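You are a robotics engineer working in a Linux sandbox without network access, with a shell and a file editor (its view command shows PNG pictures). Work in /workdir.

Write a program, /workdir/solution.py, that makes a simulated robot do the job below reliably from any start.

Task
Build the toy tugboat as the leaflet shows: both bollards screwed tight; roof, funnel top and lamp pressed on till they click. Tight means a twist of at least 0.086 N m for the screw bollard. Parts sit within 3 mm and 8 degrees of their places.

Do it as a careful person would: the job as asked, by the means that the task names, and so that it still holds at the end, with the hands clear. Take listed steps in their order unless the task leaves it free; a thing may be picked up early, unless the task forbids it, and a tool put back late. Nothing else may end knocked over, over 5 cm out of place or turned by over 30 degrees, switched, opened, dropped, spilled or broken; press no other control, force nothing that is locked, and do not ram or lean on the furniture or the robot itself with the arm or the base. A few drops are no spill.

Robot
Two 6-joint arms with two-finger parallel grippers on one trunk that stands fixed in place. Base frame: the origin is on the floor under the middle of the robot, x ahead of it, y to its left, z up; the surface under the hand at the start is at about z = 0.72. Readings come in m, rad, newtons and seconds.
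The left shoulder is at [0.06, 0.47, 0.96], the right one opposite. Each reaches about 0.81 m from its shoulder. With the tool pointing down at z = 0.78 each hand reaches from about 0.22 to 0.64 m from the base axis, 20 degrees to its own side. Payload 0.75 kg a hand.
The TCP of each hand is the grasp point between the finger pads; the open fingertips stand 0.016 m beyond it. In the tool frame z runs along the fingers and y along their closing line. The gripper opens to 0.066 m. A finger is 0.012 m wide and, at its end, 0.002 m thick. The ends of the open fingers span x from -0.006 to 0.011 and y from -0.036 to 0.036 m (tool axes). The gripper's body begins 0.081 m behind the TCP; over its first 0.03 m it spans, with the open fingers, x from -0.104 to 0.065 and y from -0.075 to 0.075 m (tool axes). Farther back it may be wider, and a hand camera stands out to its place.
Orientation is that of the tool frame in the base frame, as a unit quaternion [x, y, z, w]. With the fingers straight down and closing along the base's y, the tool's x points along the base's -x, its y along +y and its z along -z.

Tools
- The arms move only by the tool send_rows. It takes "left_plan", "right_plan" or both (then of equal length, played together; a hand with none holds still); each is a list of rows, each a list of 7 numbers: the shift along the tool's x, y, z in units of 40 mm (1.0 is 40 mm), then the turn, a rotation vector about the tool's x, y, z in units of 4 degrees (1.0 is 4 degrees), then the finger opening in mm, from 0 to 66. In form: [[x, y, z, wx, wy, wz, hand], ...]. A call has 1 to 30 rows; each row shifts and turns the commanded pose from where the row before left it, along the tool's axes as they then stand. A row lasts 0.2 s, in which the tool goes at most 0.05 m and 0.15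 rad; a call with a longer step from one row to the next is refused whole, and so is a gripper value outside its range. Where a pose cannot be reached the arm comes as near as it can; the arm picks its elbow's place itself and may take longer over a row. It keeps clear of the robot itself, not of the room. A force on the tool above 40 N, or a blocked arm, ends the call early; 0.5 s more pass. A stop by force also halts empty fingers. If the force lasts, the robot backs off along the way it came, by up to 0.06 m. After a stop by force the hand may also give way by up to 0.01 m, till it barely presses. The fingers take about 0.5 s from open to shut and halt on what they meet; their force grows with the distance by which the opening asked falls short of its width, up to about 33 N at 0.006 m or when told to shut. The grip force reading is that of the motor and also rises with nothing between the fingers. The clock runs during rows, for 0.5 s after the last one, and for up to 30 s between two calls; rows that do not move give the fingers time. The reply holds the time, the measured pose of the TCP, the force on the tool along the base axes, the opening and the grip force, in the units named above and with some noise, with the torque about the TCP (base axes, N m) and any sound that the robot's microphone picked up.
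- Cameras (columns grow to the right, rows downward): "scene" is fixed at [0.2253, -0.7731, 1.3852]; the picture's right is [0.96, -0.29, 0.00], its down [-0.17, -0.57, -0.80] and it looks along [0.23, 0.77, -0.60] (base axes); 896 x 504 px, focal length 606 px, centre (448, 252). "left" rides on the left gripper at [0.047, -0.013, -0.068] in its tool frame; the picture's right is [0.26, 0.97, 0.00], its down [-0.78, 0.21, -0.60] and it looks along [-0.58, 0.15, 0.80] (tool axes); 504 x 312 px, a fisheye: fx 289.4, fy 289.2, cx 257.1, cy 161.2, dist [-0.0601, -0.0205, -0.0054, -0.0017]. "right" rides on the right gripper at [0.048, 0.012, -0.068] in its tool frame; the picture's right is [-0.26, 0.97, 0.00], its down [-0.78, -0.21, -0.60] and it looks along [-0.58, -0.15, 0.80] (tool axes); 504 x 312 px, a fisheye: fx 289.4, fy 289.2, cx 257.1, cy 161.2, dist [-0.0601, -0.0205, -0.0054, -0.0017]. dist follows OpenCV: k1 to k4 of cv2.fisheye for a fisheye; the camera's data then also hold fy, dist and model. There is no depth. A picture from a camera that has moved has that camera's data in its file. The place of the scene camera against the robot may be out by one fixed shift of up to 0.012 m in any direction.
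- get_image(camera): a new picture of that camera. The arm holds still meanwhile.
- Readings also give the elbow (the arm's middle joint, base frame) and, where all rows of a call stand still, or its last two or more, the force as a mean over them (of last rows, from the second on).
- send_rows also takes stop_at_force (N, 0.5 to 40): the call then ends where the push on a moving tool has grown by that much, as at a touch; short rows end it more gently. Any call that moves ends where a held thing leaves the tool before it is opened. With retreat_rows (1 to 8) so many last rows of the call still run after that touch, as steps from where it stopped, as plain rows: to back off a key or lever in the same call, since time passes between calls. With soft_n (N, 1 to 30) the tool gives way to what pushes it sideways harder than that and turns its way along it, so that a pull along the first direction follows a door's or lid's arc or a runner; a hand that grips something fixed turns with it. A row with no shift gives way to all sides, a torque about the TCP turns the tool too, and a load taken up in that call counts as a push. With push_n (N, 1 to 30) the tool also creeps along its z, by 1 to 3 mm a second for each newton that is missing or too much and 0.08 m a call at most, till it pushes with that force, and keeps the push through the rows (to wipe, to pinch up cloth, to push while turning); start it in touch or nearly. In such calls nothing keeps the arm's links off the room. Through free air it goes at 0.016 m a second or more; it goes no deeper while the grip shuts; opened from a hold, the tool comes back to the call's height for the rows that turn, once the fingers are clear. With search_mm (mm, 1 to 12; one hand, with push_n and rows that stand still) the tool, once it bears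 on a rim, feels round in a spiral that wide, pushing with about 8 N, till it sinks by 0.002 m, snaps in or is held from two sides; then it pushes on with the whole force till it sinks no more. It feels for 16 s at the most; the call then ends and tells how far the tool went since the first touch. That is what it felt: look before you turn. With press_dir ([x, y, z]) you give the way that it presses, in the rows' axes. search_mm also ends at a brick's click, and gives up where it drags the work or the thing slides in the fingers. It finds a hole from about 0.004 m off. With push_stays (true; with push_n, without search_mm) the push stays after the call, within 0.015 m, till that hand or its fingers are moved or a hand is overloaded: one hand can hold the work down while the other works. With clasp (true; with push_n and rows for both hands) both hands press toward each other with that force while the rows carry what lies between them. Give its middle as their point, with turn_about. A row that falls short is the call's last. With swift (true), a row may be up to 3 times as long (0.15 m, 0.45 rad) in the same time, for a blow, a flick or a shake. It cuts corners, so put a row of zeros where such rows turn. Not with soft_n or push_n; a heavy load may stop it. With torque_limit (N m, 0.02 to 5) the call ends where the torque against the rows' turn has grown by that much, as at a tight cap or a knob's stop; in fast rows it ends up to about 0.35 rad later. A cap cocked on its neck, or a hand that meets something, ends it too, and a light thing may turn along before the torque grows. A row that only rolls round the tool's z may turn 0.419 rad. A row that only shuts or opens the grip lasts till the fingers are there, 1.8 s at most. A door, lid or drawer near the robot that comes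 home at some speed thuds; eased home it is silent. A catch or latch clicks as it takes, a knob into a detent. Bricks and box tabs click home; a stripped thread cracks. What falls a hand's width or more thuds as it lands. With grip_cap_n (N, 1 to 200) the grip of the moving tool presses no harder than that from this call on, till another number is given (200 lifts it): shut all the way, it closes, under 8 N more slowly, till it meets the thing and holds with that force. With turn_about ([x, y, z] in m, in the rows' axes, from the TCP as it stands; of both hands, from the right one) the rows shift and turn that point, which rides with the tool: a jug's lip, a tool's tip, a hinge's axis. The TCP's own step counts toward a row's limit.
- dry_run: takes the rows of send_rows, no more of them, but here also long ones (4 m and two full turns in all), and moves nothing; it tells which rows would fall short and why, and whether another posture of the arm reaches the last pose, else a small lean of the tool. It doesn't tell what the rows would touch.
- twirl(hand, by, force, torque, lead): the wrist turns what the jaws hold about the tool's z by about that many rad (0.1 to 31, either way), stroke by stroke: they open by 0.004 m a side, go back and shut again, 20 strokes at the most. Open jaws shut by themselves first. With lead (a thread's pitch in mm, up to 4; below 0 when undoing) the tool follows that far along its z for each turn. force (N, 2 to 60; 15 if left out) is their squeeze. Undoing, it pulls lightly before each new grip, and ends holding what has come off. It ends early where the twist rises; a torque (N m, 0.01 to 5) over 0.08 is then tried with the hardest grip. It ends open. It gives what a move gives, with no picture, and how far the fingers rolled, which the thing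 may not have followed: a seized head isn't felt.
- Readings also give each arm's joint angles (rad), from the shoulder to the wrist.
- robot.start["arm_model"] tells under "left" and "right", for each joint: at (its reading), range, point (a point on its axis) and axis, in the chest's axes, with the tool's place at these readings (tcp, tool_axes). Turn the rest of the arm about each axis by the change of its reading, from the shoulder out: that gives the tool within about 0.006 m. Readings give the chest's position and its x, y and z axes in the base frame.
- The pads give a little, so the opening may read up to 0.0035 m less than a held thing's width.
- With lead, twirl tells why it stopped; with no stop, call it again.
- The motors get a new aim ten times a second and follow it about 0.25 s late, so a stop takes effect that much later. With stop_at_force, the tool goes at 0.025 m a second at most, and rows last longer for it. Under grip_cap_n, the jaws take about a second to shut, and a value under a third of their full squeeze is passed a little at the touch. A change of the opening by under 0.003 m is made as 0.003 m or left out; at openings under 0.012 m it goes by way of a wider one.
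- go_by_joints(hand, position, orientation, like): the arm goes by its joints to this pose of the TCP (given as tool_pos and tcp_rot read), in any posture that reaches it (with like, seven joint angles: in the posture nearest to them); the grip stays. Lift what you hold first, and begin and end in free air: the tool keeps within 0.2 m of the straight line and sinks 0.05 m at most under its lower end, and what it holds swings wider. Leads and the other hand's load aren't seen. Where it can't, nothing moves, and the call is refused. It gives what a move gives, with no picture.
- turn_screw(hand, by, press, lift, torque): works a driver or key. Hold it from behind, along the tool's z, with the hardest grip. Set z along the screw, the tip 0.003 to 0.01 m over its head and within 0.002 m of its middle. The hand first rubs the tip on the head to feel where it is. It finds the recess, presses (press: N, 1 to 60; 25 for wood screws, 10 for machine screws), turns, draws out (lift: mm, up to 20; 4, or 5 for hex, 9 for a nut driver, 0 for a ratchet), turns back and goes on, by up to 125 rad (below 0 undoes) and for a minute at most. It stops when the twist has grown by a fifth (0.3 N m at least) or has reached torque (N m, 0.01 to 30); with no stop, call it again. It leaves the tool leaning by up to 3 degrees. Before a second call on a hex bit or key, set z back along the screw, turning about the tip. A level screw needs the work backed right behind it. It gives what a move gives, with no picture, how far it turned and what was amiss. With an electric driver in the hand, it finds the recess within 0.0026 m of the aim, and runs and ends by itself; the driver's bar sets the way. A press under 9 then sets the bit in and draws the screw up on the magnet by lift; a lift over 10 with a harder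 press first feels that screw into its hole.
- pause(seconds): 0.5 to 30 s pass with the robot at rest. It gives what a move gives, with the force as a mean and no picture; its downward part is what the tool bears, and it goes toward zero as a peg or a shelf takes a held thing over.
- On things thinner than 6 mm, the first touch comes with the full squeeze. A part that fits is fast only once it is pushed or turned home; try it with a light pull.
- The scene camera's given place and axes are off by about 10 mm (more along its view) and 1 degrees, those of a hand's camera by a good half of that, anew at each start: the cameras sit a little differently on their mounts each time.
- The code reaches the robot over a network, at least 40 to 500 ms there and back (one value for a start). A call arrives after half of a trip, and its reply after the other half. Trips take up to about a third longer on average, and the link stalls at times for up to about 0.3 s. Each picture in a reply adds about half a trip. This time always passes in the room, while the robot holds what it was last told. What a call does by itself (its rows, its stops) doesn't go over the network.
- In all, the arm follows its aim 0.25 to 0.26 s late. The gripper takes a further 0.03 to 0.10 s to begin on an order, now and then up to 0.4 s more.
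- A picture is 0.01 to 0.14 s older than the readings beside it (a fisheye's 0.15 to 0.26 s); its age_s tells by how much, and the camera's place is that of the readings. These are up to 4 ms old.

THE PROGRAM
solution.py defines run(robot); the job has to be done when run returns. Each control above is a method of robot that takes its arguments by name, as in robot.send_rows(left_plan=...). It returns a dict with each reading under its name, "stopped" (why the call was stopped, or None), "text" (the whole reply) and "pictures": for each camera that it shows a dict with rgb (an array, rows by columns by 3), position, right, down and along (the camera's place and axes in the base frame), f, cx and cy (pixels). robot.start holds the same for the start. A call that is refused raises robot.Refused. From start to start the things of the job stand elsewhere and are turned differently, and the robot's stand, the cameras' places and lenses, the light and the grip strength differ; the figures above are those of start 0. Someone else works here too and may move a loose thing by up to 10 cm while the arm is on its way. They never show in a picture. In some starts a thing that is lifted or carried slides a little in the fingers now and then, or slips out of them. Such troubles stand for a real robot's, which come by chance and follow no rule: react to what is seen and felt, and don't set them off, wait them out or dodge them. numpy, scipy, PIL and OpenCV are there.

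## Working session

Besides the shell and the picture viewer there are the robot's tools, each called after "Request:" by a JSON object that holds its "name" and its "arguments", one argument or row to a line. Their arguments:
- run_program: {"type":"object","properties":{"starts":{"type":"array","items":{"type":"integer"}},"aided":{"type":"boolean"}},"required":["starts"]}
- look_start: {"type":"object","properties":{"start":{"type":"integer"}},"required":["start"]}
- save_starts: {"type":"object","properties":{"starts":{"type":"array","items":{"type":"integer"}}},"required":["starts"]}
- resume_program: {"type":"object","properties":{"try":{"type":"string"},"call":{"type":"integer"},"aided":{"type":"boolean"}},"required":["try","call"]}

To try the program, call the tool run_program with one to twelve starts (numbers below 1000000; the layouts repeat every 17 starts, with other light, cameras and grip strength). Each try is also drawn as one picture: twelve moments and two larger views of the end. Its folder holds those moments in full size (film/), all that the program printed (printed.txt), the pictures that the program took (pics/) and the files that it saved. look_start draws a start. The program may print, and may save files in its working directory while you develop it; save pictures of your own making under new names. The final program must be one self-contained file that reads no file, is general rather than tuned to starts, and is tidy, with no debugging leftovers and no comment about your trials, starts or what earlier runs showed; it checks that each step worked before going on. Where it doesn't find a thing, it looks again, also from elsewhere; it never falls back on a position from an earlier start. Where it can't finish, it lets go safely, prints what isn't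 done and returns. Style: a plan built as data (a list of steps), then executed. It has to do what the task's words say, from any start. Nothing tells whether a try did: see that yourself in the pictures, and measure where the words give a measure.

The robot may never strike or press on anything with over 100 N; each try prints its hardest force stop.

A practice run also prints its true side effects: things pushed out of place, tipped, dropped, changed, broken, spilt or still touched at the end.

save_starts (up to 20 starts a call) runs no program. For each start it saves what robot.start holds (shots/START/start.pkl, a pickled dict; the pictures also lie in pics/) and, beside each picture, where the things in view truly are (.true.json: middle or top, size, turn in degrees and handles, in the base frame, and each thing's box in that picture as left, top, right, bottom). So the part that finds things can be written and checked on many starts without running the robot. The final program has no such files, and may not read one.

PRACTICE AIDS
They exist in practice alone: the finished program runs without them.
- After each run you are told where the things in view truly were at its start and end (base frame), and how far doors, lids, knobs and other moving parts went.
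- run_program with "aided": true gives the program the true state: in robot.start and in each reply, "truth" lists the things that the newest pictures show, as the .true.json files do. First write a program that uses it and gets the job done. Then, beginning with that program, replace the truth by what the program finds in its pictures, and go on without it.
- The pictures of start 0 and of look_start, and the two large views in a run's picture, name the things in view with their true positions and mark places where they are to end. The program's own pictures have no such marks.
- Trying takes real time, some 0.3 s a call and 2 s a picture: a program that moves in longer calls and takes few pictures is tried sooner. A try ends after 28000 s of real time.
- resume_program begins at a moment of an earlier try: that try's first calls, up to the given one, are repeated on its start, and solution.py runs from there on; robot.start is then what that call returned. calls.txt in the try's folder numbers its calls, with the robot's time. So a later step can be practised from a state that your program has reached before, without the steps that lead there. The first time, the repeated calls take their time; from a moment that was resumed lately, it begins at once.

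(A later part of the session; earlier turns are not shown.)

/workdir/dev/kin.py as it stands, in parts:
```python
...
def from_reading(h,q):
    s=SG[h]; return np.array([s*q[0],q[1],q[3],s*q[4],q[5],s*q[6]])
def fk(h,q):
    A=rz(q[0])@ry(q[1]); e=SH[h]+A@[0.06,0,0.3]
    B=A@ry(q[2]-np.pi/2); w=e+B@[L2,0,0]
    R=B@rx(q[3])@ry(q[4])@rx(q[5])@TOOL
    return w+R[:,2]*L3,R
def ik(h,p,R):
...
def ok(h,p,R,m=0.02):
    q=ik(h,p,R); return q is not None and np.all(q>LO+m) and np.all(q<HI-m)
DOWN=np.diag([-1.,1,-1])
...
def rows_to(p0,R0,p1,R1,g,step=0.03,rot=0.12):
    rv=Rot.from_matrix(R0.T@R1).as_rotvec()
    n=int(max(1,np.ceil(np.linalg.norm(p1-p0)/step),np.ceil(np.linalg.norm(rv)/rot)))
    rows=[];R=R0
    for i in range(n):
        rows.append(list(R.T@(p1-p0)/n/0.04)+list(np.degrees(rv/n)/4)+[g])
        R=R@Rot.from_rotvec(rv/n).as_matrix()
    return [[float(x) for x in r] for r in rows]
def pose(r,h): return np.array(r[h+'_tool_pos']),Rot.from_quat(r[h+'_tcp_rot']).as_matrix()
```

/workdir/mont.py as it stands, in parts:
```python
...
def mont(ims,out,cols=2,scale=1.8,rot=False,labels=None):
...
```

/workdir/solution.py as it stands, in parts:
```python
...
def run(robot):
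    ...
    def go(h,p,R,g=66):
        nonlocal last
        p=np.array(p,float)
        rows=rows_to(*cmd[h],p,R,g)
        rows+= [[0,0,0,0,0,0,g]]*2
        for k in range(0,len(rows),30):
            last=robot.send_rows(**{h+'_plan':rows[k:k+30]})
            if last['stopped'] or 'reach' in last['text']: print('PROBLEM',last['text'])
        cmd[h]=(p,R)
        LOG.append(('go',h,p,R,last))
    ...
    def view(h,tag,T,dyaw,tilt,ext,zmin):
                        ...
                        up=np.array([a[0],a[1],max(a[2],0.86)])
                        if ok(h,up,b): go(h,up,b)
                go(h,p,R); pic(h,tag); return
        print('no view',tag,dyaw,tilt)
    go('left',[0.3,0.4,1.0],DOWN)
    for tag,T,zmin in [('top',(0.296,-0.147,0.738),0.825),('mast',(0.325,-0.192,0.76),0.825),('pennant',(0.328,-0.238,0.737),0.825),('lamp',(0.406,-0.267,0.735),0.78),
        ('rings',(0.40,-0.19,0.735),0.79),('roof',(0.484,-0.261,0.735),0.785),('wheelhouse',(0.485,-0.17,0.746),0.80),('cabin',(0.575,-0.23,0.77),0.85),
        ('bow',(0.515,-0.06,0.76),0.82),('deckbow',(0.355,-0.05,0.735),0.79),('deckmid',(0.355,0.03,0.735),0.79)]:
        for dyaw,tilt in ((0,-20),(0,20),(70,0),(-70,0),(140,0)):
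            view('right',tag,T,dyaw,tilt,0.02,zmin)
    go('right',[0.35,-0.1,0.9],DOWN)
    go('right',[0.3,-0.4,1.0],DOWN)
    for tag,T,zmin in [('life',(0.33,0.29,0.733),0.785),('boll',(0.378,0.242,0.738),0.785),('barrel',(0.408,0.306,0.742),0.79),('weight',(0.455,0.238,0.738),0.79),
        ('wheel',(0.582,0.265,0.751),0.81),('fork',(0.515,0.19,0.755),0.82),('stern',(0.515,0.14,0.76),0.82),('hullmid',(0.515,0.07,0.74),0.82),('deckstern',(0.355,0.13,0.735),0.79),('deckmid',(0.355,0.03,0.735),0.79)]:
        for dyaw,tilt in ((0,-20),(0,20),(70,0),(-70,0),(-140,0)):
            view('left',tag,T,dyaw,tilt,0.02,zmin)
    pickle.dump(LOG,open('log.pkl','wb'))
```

```bash
cd /workdir; grep -v "^left_\|^right_\|^chest" runs/003_start16/printed.txt | cut -c1-200 | head -40; cat > dev/load.py <<'EOF'
import pickle,numpy as np
def pics(run):
    L=pickle.load(open(f'/workdir/runs/{run}/log.pkl','rb'))
    return [(e[1],e[2],e[3],e[4]['pictures'][e[1]]) for e in L if e[0]=='pic']
EOF
python3 -c "
import sys; sys.path.insert(0,'dev')
from load import *; from mont import mont
P=pics('003_start16'); print(len(P))
mont([p[3]['rgb'][:,:,::-1] for p in P if p[0]=='left'],'v/a.png',6,0.62,labels=[f'{i} {p[1]}' for i,p in enumerate(P) if p[0]=='left'])
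"
```

```text
PROBLEM clock: 38.1
right hand out of reach, approached as far as the arm can: row 17 (row 17: joint 6 at its end (1 is at the shoulder); short by 0.001 m and 0.14 rad)
right joints allow a turn about the tool's z of: [0.0, -6.109]
PROBLEM clock: 41.5
right hand out of reach, approached as far as the arm can: row 1 (row 1: joint 6 at its end (1 is at the shoulder); short by 0.001 m and 0.105 rad)
right joints allow a turn about the tool's z of: [0.0, -6.109]
PROBLEM clock: 45.4
right hand out of reach, approached as far as the arm can: row 4 (row 4: joint 6 at its end (1 is at the shoulder); short by 0.011 m and 0.122 rad)
right joints allow a turn about the tool's z of: [0.0, -6.109]
PROBLEM clock: 59.9
right hand out of reach, approached as far as the arm can: row 12 (row 12: joint 6 at its end (1 is at the shoulder); short by 0.001 m and 0.105 rad)
right joints allow a turn about the tool's z of: [0.0, -6.109]
PROBLEM clock: 64.8
right hand out of reach, approached as far as the arm can: row 1 (row 1: joint 6 at its end (1 is at the shoulder); short by 0.002 m and 0.105 rad)
right joints allow a turn about the tool's z of: [0.0, -6.109]
PROBLEM clock: 68.1
right hand out of reach, approached as far as the arm can: row 1 (row 1: joint 6 at its end (1 is at the shoulder); short by 0.001 m and 0.105 rad)
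right joints allow a turn about the tool's z of: [0.0, -6.109]
PROBLEM clock: 71.9
right hand out of reach, approached as far as the arm can: row 3 (row 3: joint 6 at its end (1 is at the shoulder); short by 0.015 m and 0.122 rad)
right joints allow a turn about the tool's z of: [0.0, -6.109]
PROBLEM clock: 86.3
right hand out of reach, approached as far as the arm can: row 12 (row 12: joint 6 at its end (1 is at the shoulder); short by 0.002 m and 0.105 rad)
right joints allow a turn about the tool's z of: [0.0, -6.109]
PROBLEM clock: 91.3
right hand out of reach, approached as far as the arm can: row 1 (row 1: joint 6 at its end (1 is at the shoulder); short by 0.003 m and 0.105 rad)
right joints allow a turn about the tool's z of: [0.0, -6.109]
PROBLEM clock: 96.2
right hand out of reach, approached as far as the arm can: row 1 (row 1: joint 6 at its end (1 is at the shoulder); short by 0.002 m and 0.105 rad)
right joints allow a turn about the tool's z of: [0.0, -6.109]
PROBLEM clock: 100.5
right hand out of reach, approached as far as the arm can: row 5 (row 5: joint 6 at its end (1 is at the shoulder); short by 0.007 m and 0.122 rad)
right joints allow a turn about the tool's z of: [0.0, -6.109]
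PROBLEM clock: 108.4
right hand out of reach, approached as far as the arm can: row 12 (row 12: joint 6 at its end (1 is at the shoulder); short by 0.001 m and 0.07 rad)
right joints allow a turn about the tool's z of: [0.0, -6.109]
PROBLEM clock: 110.0
right hand out of reach, approached as far as the arm can: row 1 (row 1: joint 6 at its end (1 is at the shoulder); short by 0.003 m and 0.07 rad)
right joints allow a turn about the tool's z of: [0.0, -6.109]
PROBLEM clock: 111.8
105
```

View /workdir/v/a.png

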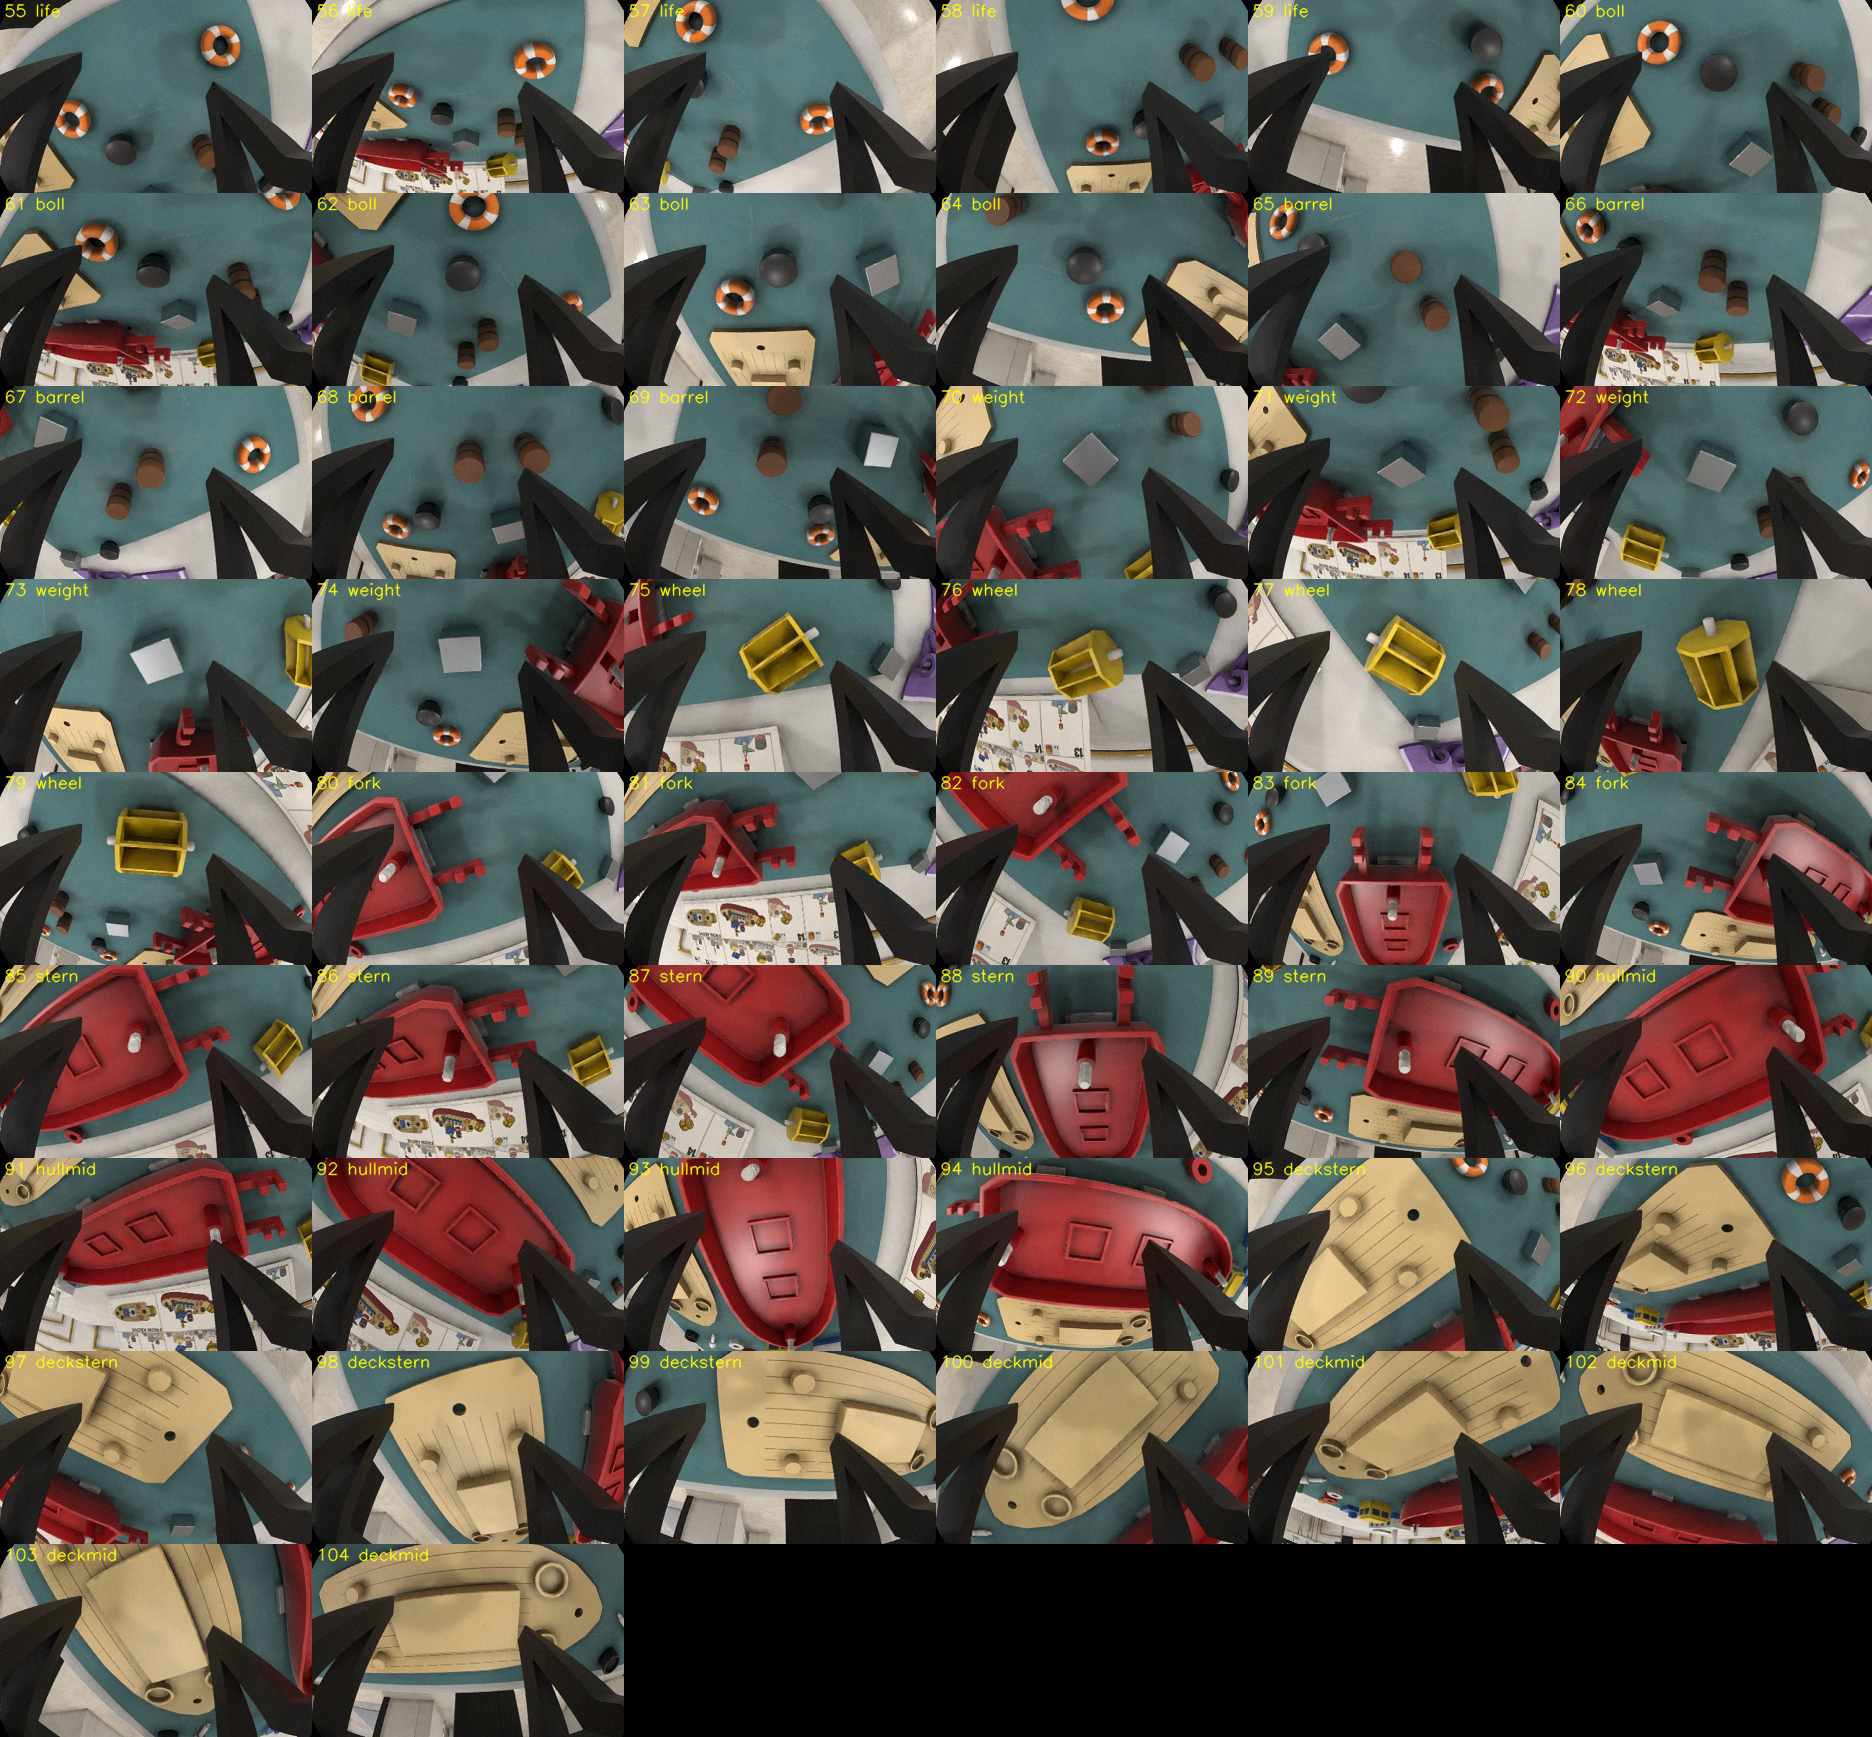

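```bash
cd /workdir; cat >> dev/kin.py <<'EOF'
def path_rows(h,p0,R0,p1,R1,g,step=0.03,rot=0.12):
    q0,q1=ik(h,p0,R0),ik(h,p1,R1)
    n=int(max(1,np.ceil(np.linalg.norm(p1-p0)/step),np.ceil(np.abs(q1-q0).sum()/rot/1.3)))
    while True:
        P=[(p0,R0)]
        for i in range(1,n+1):
            t=i/n; pj,R=fk(h,q0+(q1-q0)*t); p=p0+(p1-p0)*t
            P.append((p,R) if ok(h,p,R,0) else (pj,R))
        rows=[[float(x) for x in list(Ra.T@(pb-pa)/0.04)+list(np.degrees(Rot.from_matrix(Ra.T@Rb).as_rotvec())/4)+[g]] for (pa,Ra),(pb,Rb) in zip(P,P[1:])]
        a=np.array(rows)
        if np.linalg.norm(a[:,:3],axis=1).max()<1.2 and np.linalg.norm(a[:,3:6],axis=1).max()<2.1: return rows
        n+=2
EOF
python3 - <<'EOF'
s=open('solution.py').read()
s=s.replace("rows=rows_to(*cmd[h],p,R,g)","rows=path_rows(h,*cmd[h],p,R,g)")
s=s.replace("print('PROBLEM',last['text'])","print('PROBLEM',last['text']); pickle.dump(LOG,open('log.pkl','wb')); raise SystemExit")
a=s.index("    go('right',[0.35,-0.1,0.9],DOWN)"); b=s.index("    pickle.dump(LOG,open('log.pkl','wb'))\n",a)
s=s[:a]+"""    for y in (-0.12,-0.04,0.04):
        for z in (0.80,0.9):
            view('right','leaflet',(0.72+(z-0.8)*0.6,y,z-0.02),0,25,0.03,0.83)
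"""+s[b:]
s=s.replace("((0,-20),(0,20),(70,0),(-70,0),(140,0))","((0,-20),(0,30),(-70,0),(70,0),(140,0))")
open('solution.py','w').write(s)
EOF
```

```text
(no output)
```

Request:
{"name": "run_program", "arguments": {
  "starts": [16],
  "aided": true
}}

```text
start 16: the program ran to its end; ended at 498 s after 183 calls; force stops 0; side effects: none; picture: runs/004_start16/film.png
truly, at the start (base frame, m): ballast weight middle [0.61, 0.374, 0.738], turned -38.0 degrees; ballast weight middle [0.455, 0.238, 0.738], turned -154.0 degrees; toy tug deck middle [0.355, 0.035, 0.737], turned -89.0 degrees; toy tug cabin middle [0.575, -0.23, 0.771], turned -88.0 degrees; wheelhouse middle [0.485, -0.17, 0.746], turned -88.0 degrees; red funnel ring middle [0.609, -0.025, 0.735], turned 11.0 degrees; white funnel ring middle [0.394, -0.168, 0.735], turned 168.0 degrees; red funnel ring middle [0.405, -0.217, 0.735], turned -95.0 degrees; toy mast middle [0.325, -0.192, 0.761], turned -83.0 degrees; pennant middle [0.328, -0.238, 0.737], turned 0.0 degrees; life ring middle [0.33, 0.345, 0.733], turned -91.0 degrees; toy barrel middle [0.449, 0.319, 0.742], turned -101.0 degrees; life ring middle [0.33, 0.277, 0.733], turned -83.0 degrees; toy barrel middle [0.408, 0.306, 0.742], turned -166.0 degrees; paddle wheel middle [0.582, 0.265, 0.751], turned 27.0 degrees; screw bollard middle [0.52, 0.378, 0.738], turned -60.0 degrees
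truly, at the end (base frame, m): ballast weight middle [0.61, 0.374, 0.738], turned -38.0 degrees; ballast weight middle [0.455, 0.238, 0.738], turned -154.0 degrees; toy tug deck middle [0.355, 0.035, 0.737], turned -89.0 degrees; toy tug cabin middle [0.575, -0.23, 0.771], turned -88.0 degrees; wheelhouse middle [0.485, -0.17, 0.746], turned -88.0 degrees; red funnel ring middle [0.609, -0.025, 0.735], turned 11.0 degrees; white funnel ring middle [0.394, -0.168, 0.735], turned 168.0 degrees; red funnel ring middle [0.405, -0.217, 0.735], turned -95.0 degrees; toy mast middle [0.325, -0.192, 0.761], turned -83.0 degrees; pennant middle [0.328, -0.238, 0.737], turned 0.0 degrees; life ring middle [0.33, 0.345, 0.733], turned -91.0 degrees; toy barrel middle [0.449, 0.319, 0.742], turned -101.0 degrees; life ring middle [0.33, 0.277, 0.733], turned -83.0 degrees; toy barrel middle [0.408, 0.306, 0.742], turned -166.0 degrees; paddle wheel middle [0.582, 0.265, 0.751], turned 27.0 degrees; screw bollard middle [0.52, 0.378, 0.738], turned -60.0 degrees
no view lamp 0 30
no view leaflet 0 25
PROBLEM clock: 498.3
left_tool_pos: [0.2987, 0.4004, 0.9996]
left_tcp_rot: [-0.001, 1.0, -0.003, -0.002]
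left_force: [0.1, -0.2, -0.1]
left_ft_torque: [0.0, 0.0, 0.01]
left_opening: 0.0659
left_grip_force: 0.2
left_joint angles: [0.278, -0.342, 0.0, 2.126, 0.007, 1.36, 0.278]
left_elbow: [0.017, 0.4822, 1.2629]
right_tool_pos: [0.6567, -0.0928, 0.8827]
right_tcp_rot: [-0.271, 0.921, 0.074, 0.271]
right_force: [1.4, 1.5, -1.0]
right_ft_torque: [-0.01, 0.03, 0.01]
right_opening: 0.0659
right_grip_force: 0.1
right_joint angles: [0.565, 1.182, 0.0, 0.279, -0.007, 1.112, -0.005]
right_elbow: [0.313, -0.309, 1.0179]
right hand out of reach, approached as far as the arm can: row 3 (row 3: joint 2 at its end (1 is at the shoulder); short by 0.024 m and 0.052 rad)
right joints allow a turn about the tool's z of: [2.967, -2.967]
chest position: [0.0, -0.0001, 0.9601]
chest axes: [[1.0, 0.0, 0.0], [0.0, 1.0, 0.0], [0.0, 0.0, 1.0]]
```

```bash
cd /workdir; python3 -c "
import sys; sys.path.insert(0,'dev')
from load import *; from mont import mont
from kin import *
L=pickle.load(open('runs/004_start16/log.pkl','rb'))
k=0
for e in L:
    if e[0]=='go':
        k+=1
        _,h,p,R,r=e; pm,Rm=pose(r,h)
        if k%6==0 or k>115: print(k,((pm-p)*1000).round(1),np.degrees(Rot.from_matrix(Rm@R.T).as_rotvec()).round(2),ik(h,p,R).round(3),((from_reading(h,r[h+'_joint angles'])-ik(h,p,R))*1000).round(0))
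T={}
for e in L:
    if e[0]=='pic':
        for t in e[4].get('truth',[]): T[(t['name'],tuple(t['centre']))]=t
for t in T.values(): print({k:v for k,v in t.items() if k!='box'})
P=pics('004_start16'); print(len(P))
mont([p[3]['rgb'][:,:,::-1] for p in P],'v/a.png',6,0.62,labels=[f'{i} {p[1]}' for i,p in enumerate(P)])
"
```

```text
6 [-0.3  4.7  1.6] [ 0.27  0.01 -0.14] [ 1.061 -0.256  2.713 -0.353  0.175  0.453] [ 12.   8. -15. -19.   7.  32.]
12 [-2.3  0.6 23.4] [-0.31 -2.04 -1.64] [ 0.854  0.253  1.943  0.     0.945 -1.308] [ 22. -56. -11. -40.  48.  71.]
18 [-2.1  1.4 26.8] [ 0.22 -2.59 -1.43] [ 0.884 -0.038  2.676 -2.028  0.042  2.093] [   57.  -117.    -4.  1066.    89. -1020.]
24 [-0.8  2.1 31.7] [ 0.53 -2.62 -1.46] [ 0.749  0.295  2.011  0.     0.835 -1.282] [ 19. -84.  -2. -33.  46.  64.]
30 [-6.4 -2.5 18.5] [-0.58 -1.9  -1.53] [ 0.878 -0.437  2.852 -0.376  0.224  0.51 ] [  96. -115.  -12. -109.  151.  179.]
36 [-4.1 -4.4 28.2] [ 0.25 -2.18 -2.03] [ 0.622  0.325  1.968  0.     0.849 -2.535] [  8. -91.  23. -28.  32.  60.]
42 [-3.  -2.7 30.6] [ 0.2  -1.74 -1.54] [ 0.497  0.504  1.853  0.     0.785 -2.477] [  4. -90.  28. -17.  32.  41.]
48 [-2.6 -1.  27.3] [ 0.04 -2.3  -1.47] [ 0.733  0.262  2.429 -2.848  0.076  2.887] [ 3.100e+01 -1.010e+02  2.000e+01  1.038e+03 -1.000e+00 -1.004e+03]
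54 [-5.8 -7.1 18.9] [-1.04 -1.03 -1.53] [ 0.649  0.462  1.603  0.     1.077 -2.483] [  7. -55.  22. -28.  30.  47.]
60 [-9.  -2.1 21.2] [-0.24 -0.83 -1.  ] [ 0.492  0.133  2.244 -0.07   0.242  0.097] [ 21. -79.  16. -87.  56. 109.]
66 [ 1.5 -7.  30.9] [ 0.02 -1.7  -1.23] [0.626 1.041 0.571 0.004 1.879 0.012] [ -8. -67.  24. -13.  20.  14.]
72 [-2.  -5.7 30. ] [-0.22 -1.85 -0.75] [0.655 0.683 1.211 0.    1.248 1.262] [  3. -69.  19. -24.  24.  21.]
78 [-1.2 -1.8 38.3] [ 0.31 -2.37 -0.72] [0.454 1.05  0.551 0.003 1.732 0.018] [  2. -85.  35. -10.  10.  12.]
84 [-2.4 -5.1 34.6] [-0.34 -1.72 -1.04] [0.499 0.898 0.836 0.    1.407 1.285] [ -0. -74.  24. -17.  26.  21.]
90 [ 5.1 -7.4 30.6] [-0.19 -1.71 -1.25] [0.746 1.166 0.413 0.    1.597 0.013] [ -8. -68.  37. -23.  12.  15.]
96 [ 1.9 -3.6 30.7] [-0.42 -1.51 -1.29] [ 0.7    1.144  0.461  0.004  1.432 -2.477] [  2. -50.   0. -25.  34.  23.]
102 [ 0.8 -7.2 15.8] [-1.11 -1.73 -1.65] [ 0.993  0.214  2.12  -0.062  0.285  0.089] [  14.  -48.    4. -149.   54.  157.]
108 [ 8.2 -5.6 23.9] [-0.28 -1.78  1.19] [1.049 1.141 0.338 0.002 1.802 0.012] [ -5.   7. -95. -35.  78. -33.]
114 [ 6.3 -7.8 24.3] [-0.28 -1.81  1.25] [1.074 0.969 0.67  0.    1.503 1.258] [ -6. -47.  14. -30.  22. -28.]
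116 [ 5.5 -4.3 13.6] [-1.05 -1.15  1.25] [ 1.009  0.97   0.906  0.     1.266 -1.25 ] [ -2. -17. -12. -30.  34. -15.]
117 [ 5.  -4.5 25.7] [-0.5  -1.83  1.05] [ 1.007  1.112  0.622  0.     1.407 -2.474] [ -0. -49.  13. -31.  28. -15.]
118 [ 4.3 -7.2  9.4] [-1.8  -1.01  0.82] [ 1.007  1.067  0.48   0.     1.595 -2.474] [ -2.   1. -33. -31.  47. -20.]
119 [ 4.1  4.6 32.4] [-0.02 -1.11  1.49] [ 0.504  1.086  0.518 -0.009  1.048  0.019] [   2.   92. -284.    4.  177.  -29.]
120 [ 3.7  4.3 16.8] [-0.49 -0.25  1.54] [ 0.504  1.107  0.576 -0.009  0.97   0.02 ] [   2.   50. -154.    4.  105.  -30.]
121 [ 4.4  4.3 32.8] [ 0.01 -1.22  1.48] [ 0.504  1.086  0.518 -0.009  1.048  0.019] [   2.   76. -253.    4.  160.  -29.]
{'name': 'ballast weight', 'centre': [0.61, 0.374, 0.738], 'size': [0.028, 0.028, 0.02], 'yaw': -38.0, 'tilt': 0, 'foot_top_z': [0.728, 0.748]}
{'name': 'ballast weight', 'centre': [0.455, 0.238, 0.738], 'size': [0.028, 0.028, 0.02], 'yaw': -154.0, 'tilt': 0, 'foot_top_z': [0.728, 0.748]}
{'name': 'toy tug deck', 'centre': [0.355, 0.035, 0.737], 'size': [0.27, 0.116, 0.019], 'yaw': -89.0, 'tilt': 0, 'foot_top_z': [0.728, 0.747]}
{'name': 'toy tug cabin', 'centre': [0.575, -0.23, 0.771], 'size': [0.1, 0.056, 0.087], 'yaw': -88.0, 'tilt': 0, 'foot_top_z': [0.728, 0.815]}
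{'name': 'wheelhouse', 'centre': [0.485, -0.17, 0.746], 'size': [0.042, 0.048, 0.036], 'yaw': -88.0, 'tilt': 0, 'foot_top_z': [0.728, 0.764]}
{'name': 'red funnel ring', 'centre': [0.609, -0.025, 0.735], 'size': [0.03, 0.03, 0.014], 'yaw': 11.0, 'tilt': 0, 'foot_top_z': [0.728, 0.742]}
{'name': 'white funnel ring', 'centre': [0.394, -0.168, 0.735], 'size': [0.03, 0.03, 0.014], 'yaw': 168.0, 'tilt': 0, 'foot_top_z': [0.728, 0.742]}
{'name': 'red funnel ring', 'centre': [0.405, -0.217, 0.735], 'size': [0.03, 0.03, 0.014], 'yaw': -95.0, 'tilt': 0, 'foot_top_z': [0.728, 0.742]}
{'name': 'toy mast', 'centre': [0.325, -0.192, 0.761], 'size': [0.014, 0.014, 0.066], 'yaw': -83.0, 'tilt': 0, 'foot_top_z': [0.728, 0.794]}
{'name': 'pennant', 'centre': [0.328, -0.238, 0.737], 'size': [0.039, 0.014, 0.018], 'yaw': 0.0, 'tilt': 0, 'foot_top_z': [0.728, 0.746]}
{'name': 'life ring', 'centre': [0.33, 0.345, 0.733], 'size': [0.032, 0.032, 0.011], 'yaw': -91.0, 'tilt': 0, 'foot_top_z': [0.728, 0.739]}
{'name': 'toy barrel', 'centre': [0.449, 0.319, 0.742], 'size': [0.02, 0.02, 0.028], 'yaw': -101.0, 'tilt': 0, 'foot_top_z': [0.728, 0.756]}
{'name': 'life ring', 'centre': [0.33, 0.277, 0.733], 'size': [0.032, 0.032, 0.011], 'yaw': -83.0, 'tilt': 0, 'foot_top_z': [0.728, 0.739]}
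{'name': 'toy barrel', 'centre': [0.408, 0.306, 0.742], 'size': [0.02, 0.02, 0.028], 'yaw': -166.0, 'tilt': 0, 'foot_top_z': [0.728, 0.756]}
{'name': 'paddle wheel', 'centre': [0.582, 0.265, 0.751], 'size': [0.046, 0.066, 0.046], 'yaw': 27.0, 'tilt': 0, 'foot_top_z': [0.728, 0.774]}
{'name': 'screw bollard', 'centre': [0.52, 0.378, 0.738], 'size': [0.026, 0.026, 0.02], 'yaw': -60.0, 'tilt': 0, 'foot_top_z': [0.728, 0.748]}
55
```

View /workdir/v/a.png

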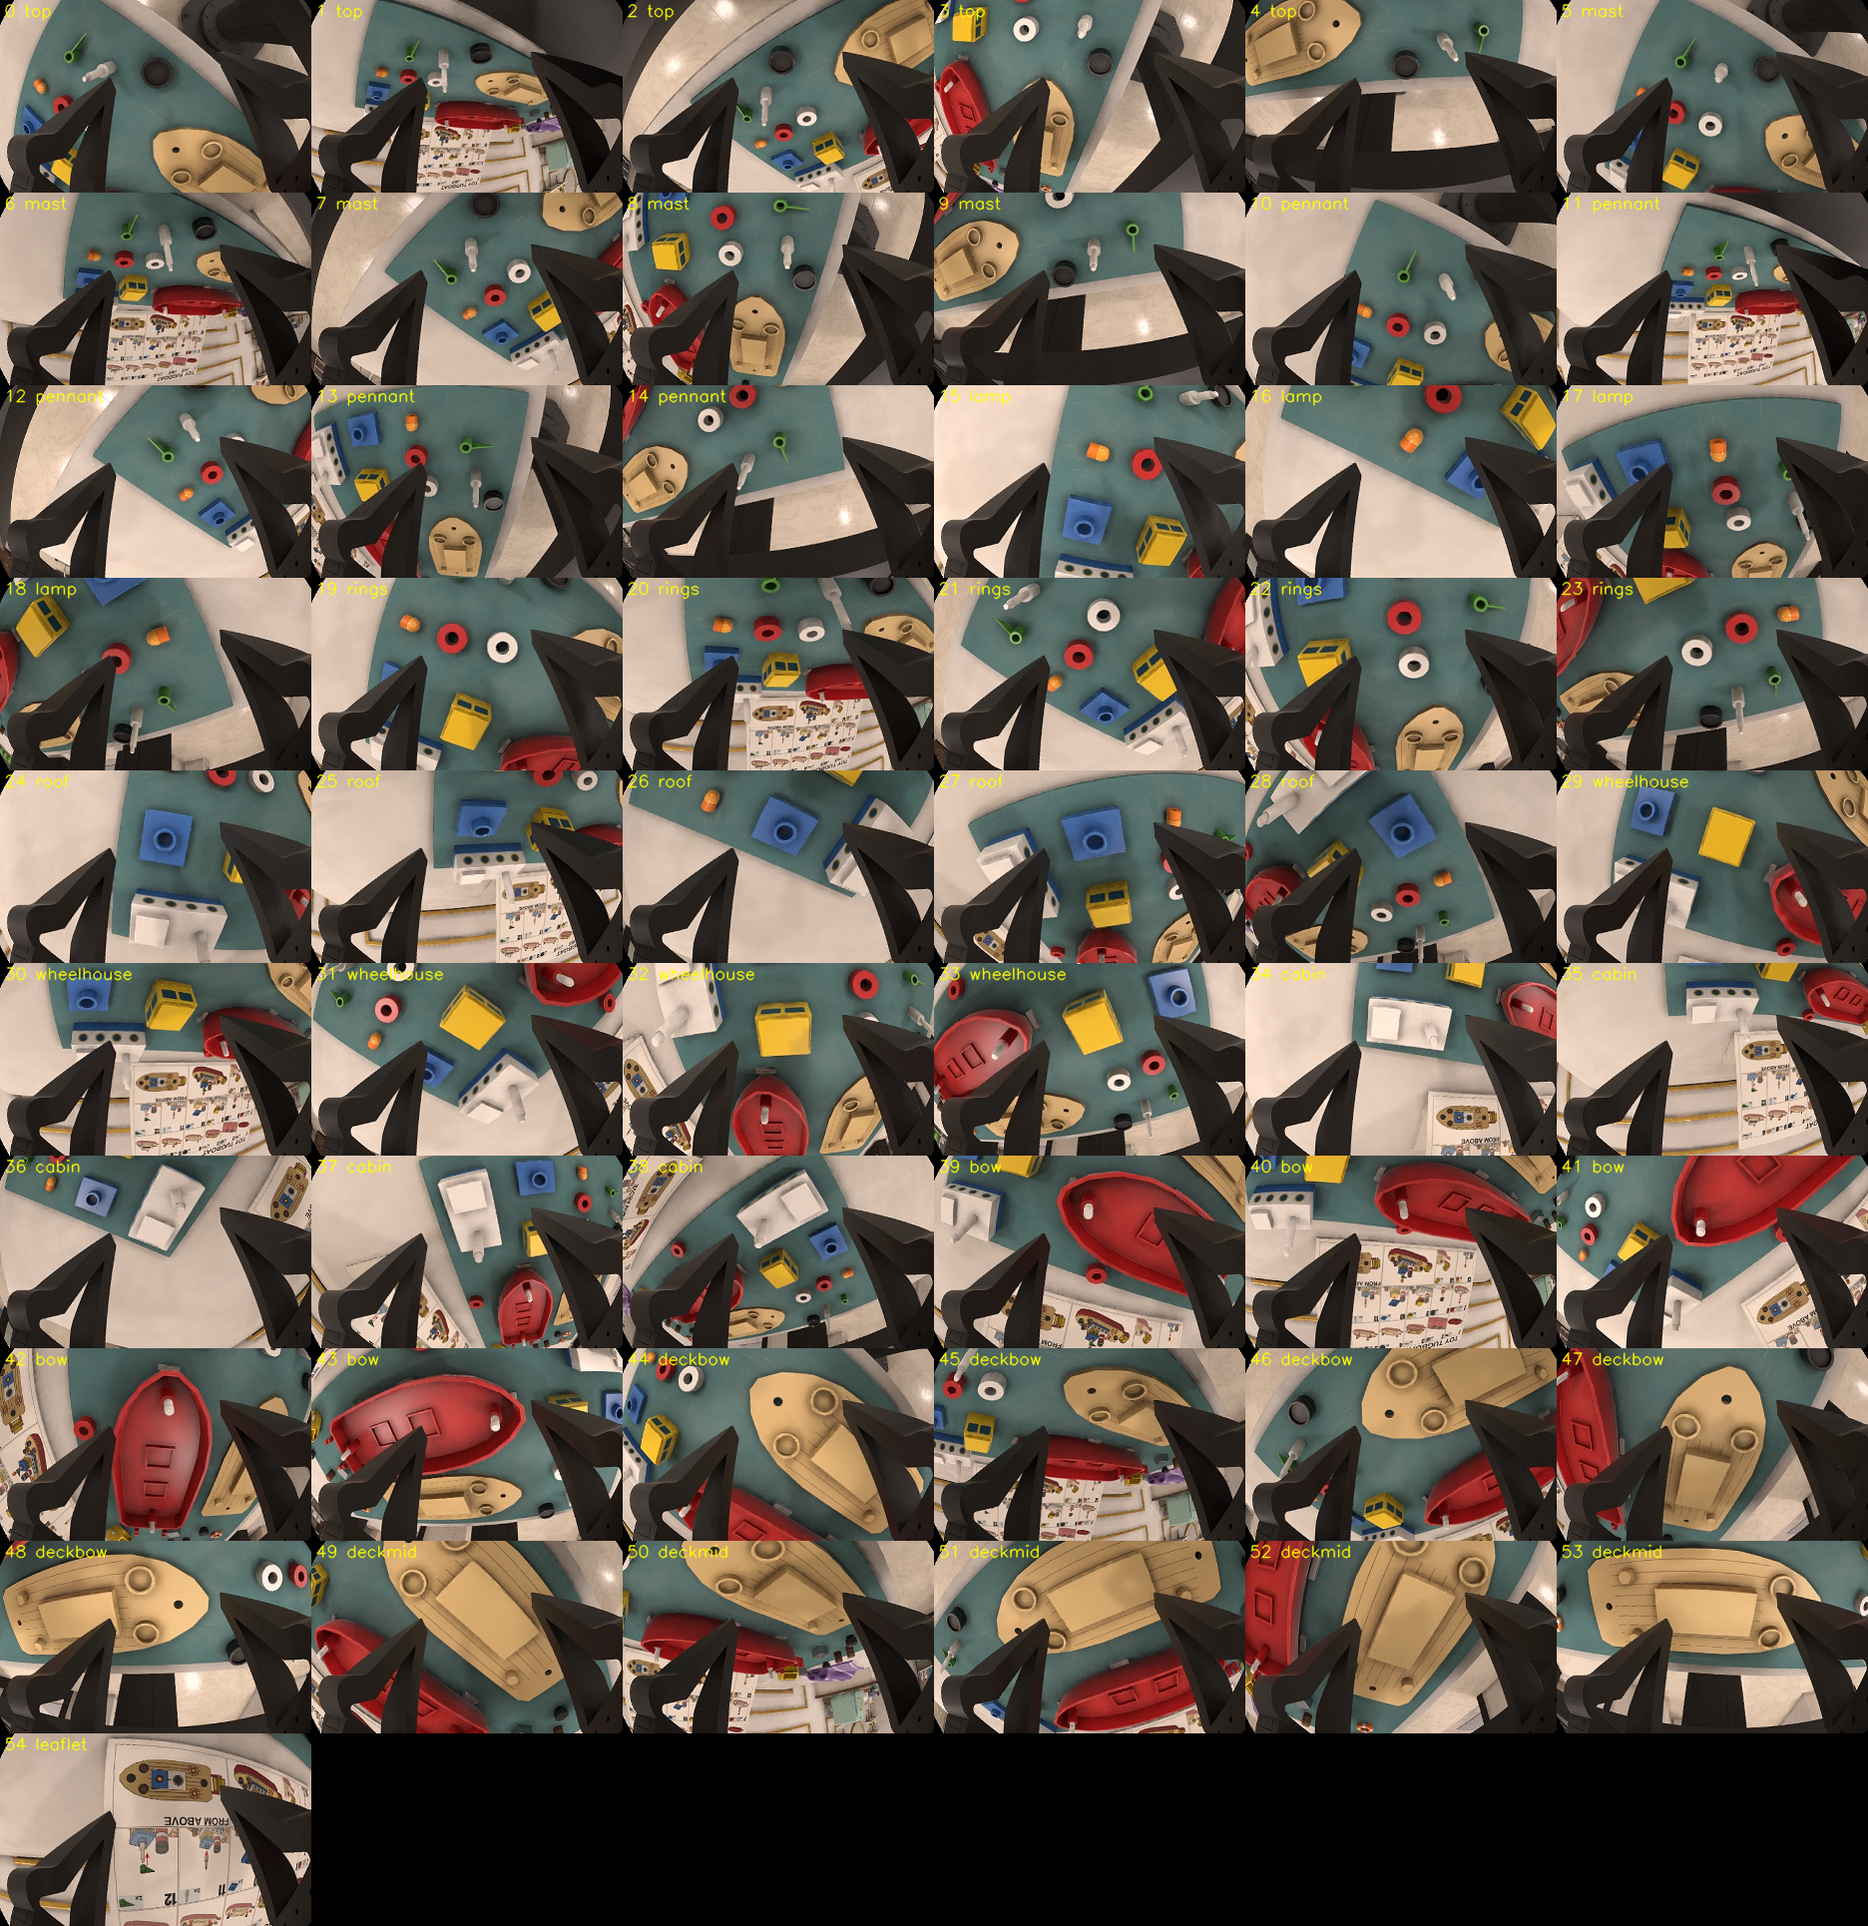

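```bash
cd /workdir; python3 -c "
import sys; sys.path.insert(0,'dev')
from load import *; from mont import mont
from kin import *
L=pickle.load(open('runs/004_start16/log.pkl','rb'))
k=0
for e in L:
    if e[0]=='go':
        k+=1
        _,h,p,R,r=e; pm,Rm=pose(r,h)
        if 5<k<14 or 101<k<108: print(k,r['clock'],((pm-p)*1000).round(1),np.degrees(Rot.from_matrix(Rm@R.T).as_rotvec()).round(2),ik(h,p,R).round(2),[x for x in r if not x.startswith(('left_','right_','chest','right joints','truth','pic','text','stopped','clock'))])
P=pics('004_start16'); Q=pics('003_start16')
import cv2
def crop(p,c,w=50):
    im=p[3]['rgb'][::,::,::-1]; x,y=int(c[0]/0.62),int(c[1]/0.62)
    im=np.pad(im,((w,w),(w,w),(0,0)))[y:y+2*w,x:x+2*w]
    return np.ascontiguousarray(im[::-1,::-1])
cs=[(P,15,(163,68)),(P,16,(167,55)),(P,17,(162,66)),(P,18,(158,58)),(P,20,(100,48)),(P,22,(240,27)),
(P,0,(157,72)),(P,1,(170,54)),(P,2,(160,62)),(P,1,(132,68)),(P,6,(165,55)),(P,6,(130,35)),
(P,19,(141,62)),(P,20,(145,52)),(P,24,(166,68)),(P,25,(171,50)),(P,27,(160,65)),(P,30,(170,43)),
(P,32,(162,66)),(P,33,(160,58)),(P,35,(160,40)),(P,34,(165,60)),(P,25,(180,95)),(P,40,(158,50)),
(Q,56,(222,62)),(Q,61,(153,77)),(Q,66,(152,78)),(Q,71,(153,78)),(Q,76,(150,85)),(Q,79,(151,72))]
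mont([crop(A[i],c) for A,i,c in cs],'v/a.png',6,3.1)
"
```

```text
6 19.8 [-0.3  4.7  1.6] [ 0.27  0.01 -0.14] [ 1.06 -0.26  2.71 -0.35  0.17  0.45] []
7 25.6 [ 2.5  2.7 26.5] [ 0.41 -2.81 -1.73] [ 1.06 -0.1   2.75 -1.97  0.07  2.08] []
8 32.0 [-5.6 -2.1 18.2] [-0.55 -2.15 -1.37] [ 1.06 -0.26  2.71 -0.35  0.17  0.45] []
9 37.9 [-3.3 -2.9 23.5] [-0.6  -2.58 -0.87] [1.04 0.32 1.84 0.   0.98 1.32] []
10 39.5 [ 1.9  3.1 29.6] [ 0.41 -2.84 -1.23] [1.04 0.38 1.87 0.   0.89 1.32] []
11 41.8 [-1.9 -4.7 16.7] [-1.29 -1.78 -1.56] [1.04 0.32 1.84 0.   0.98 1.32] []
12 47.0 [-2.3  0.6 23.4] [-0.31 -2.04 -1.64] [ 0.85  0.25  1.94  0.    0.95 -1.31] []
13 48.7 [-0.2  0.8 31.6] [ 0.49 -2.73 -1.49] [ 0.85  0.32  1.97  0.    0.85 -1.31] []
102 423.7 [ 0.8 -7.2 15.8] [-1.11 -1.73 -1.65] [ 0.99  0.21  2.12 -0.06  0.28  0.09] []
103 429.7 [ 1.9 -3.6 25. ] [-0.76 -2.21 -0.79] [1.   0.66 1.26 0.   1.23 1.26] []
104 431.5 [ 4.8  1.4 30.2] [ 0.01 -2.55 -0.56] [1.   0.76 1.31 0.   1.07 1.26] []
105 436.9 [ 2.1 -1.5 17.7] [-0.8  -1.78 -1.63] [ 0.93  0.72  1.39  0.    1.03 -1.25] []
106 440.7 [ 3.7 -2.9 27.2] [-0.53 -2.15 -1.25] [ 0.92  0.8   1.24  0.    1.1  -2.48] []
107 443.2 [ 1.2 -7.3 12. ] [-1.68 -1.26 -1.48] [ 0.92  0.7   1.18  0.    1.26 -2.48] []
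```

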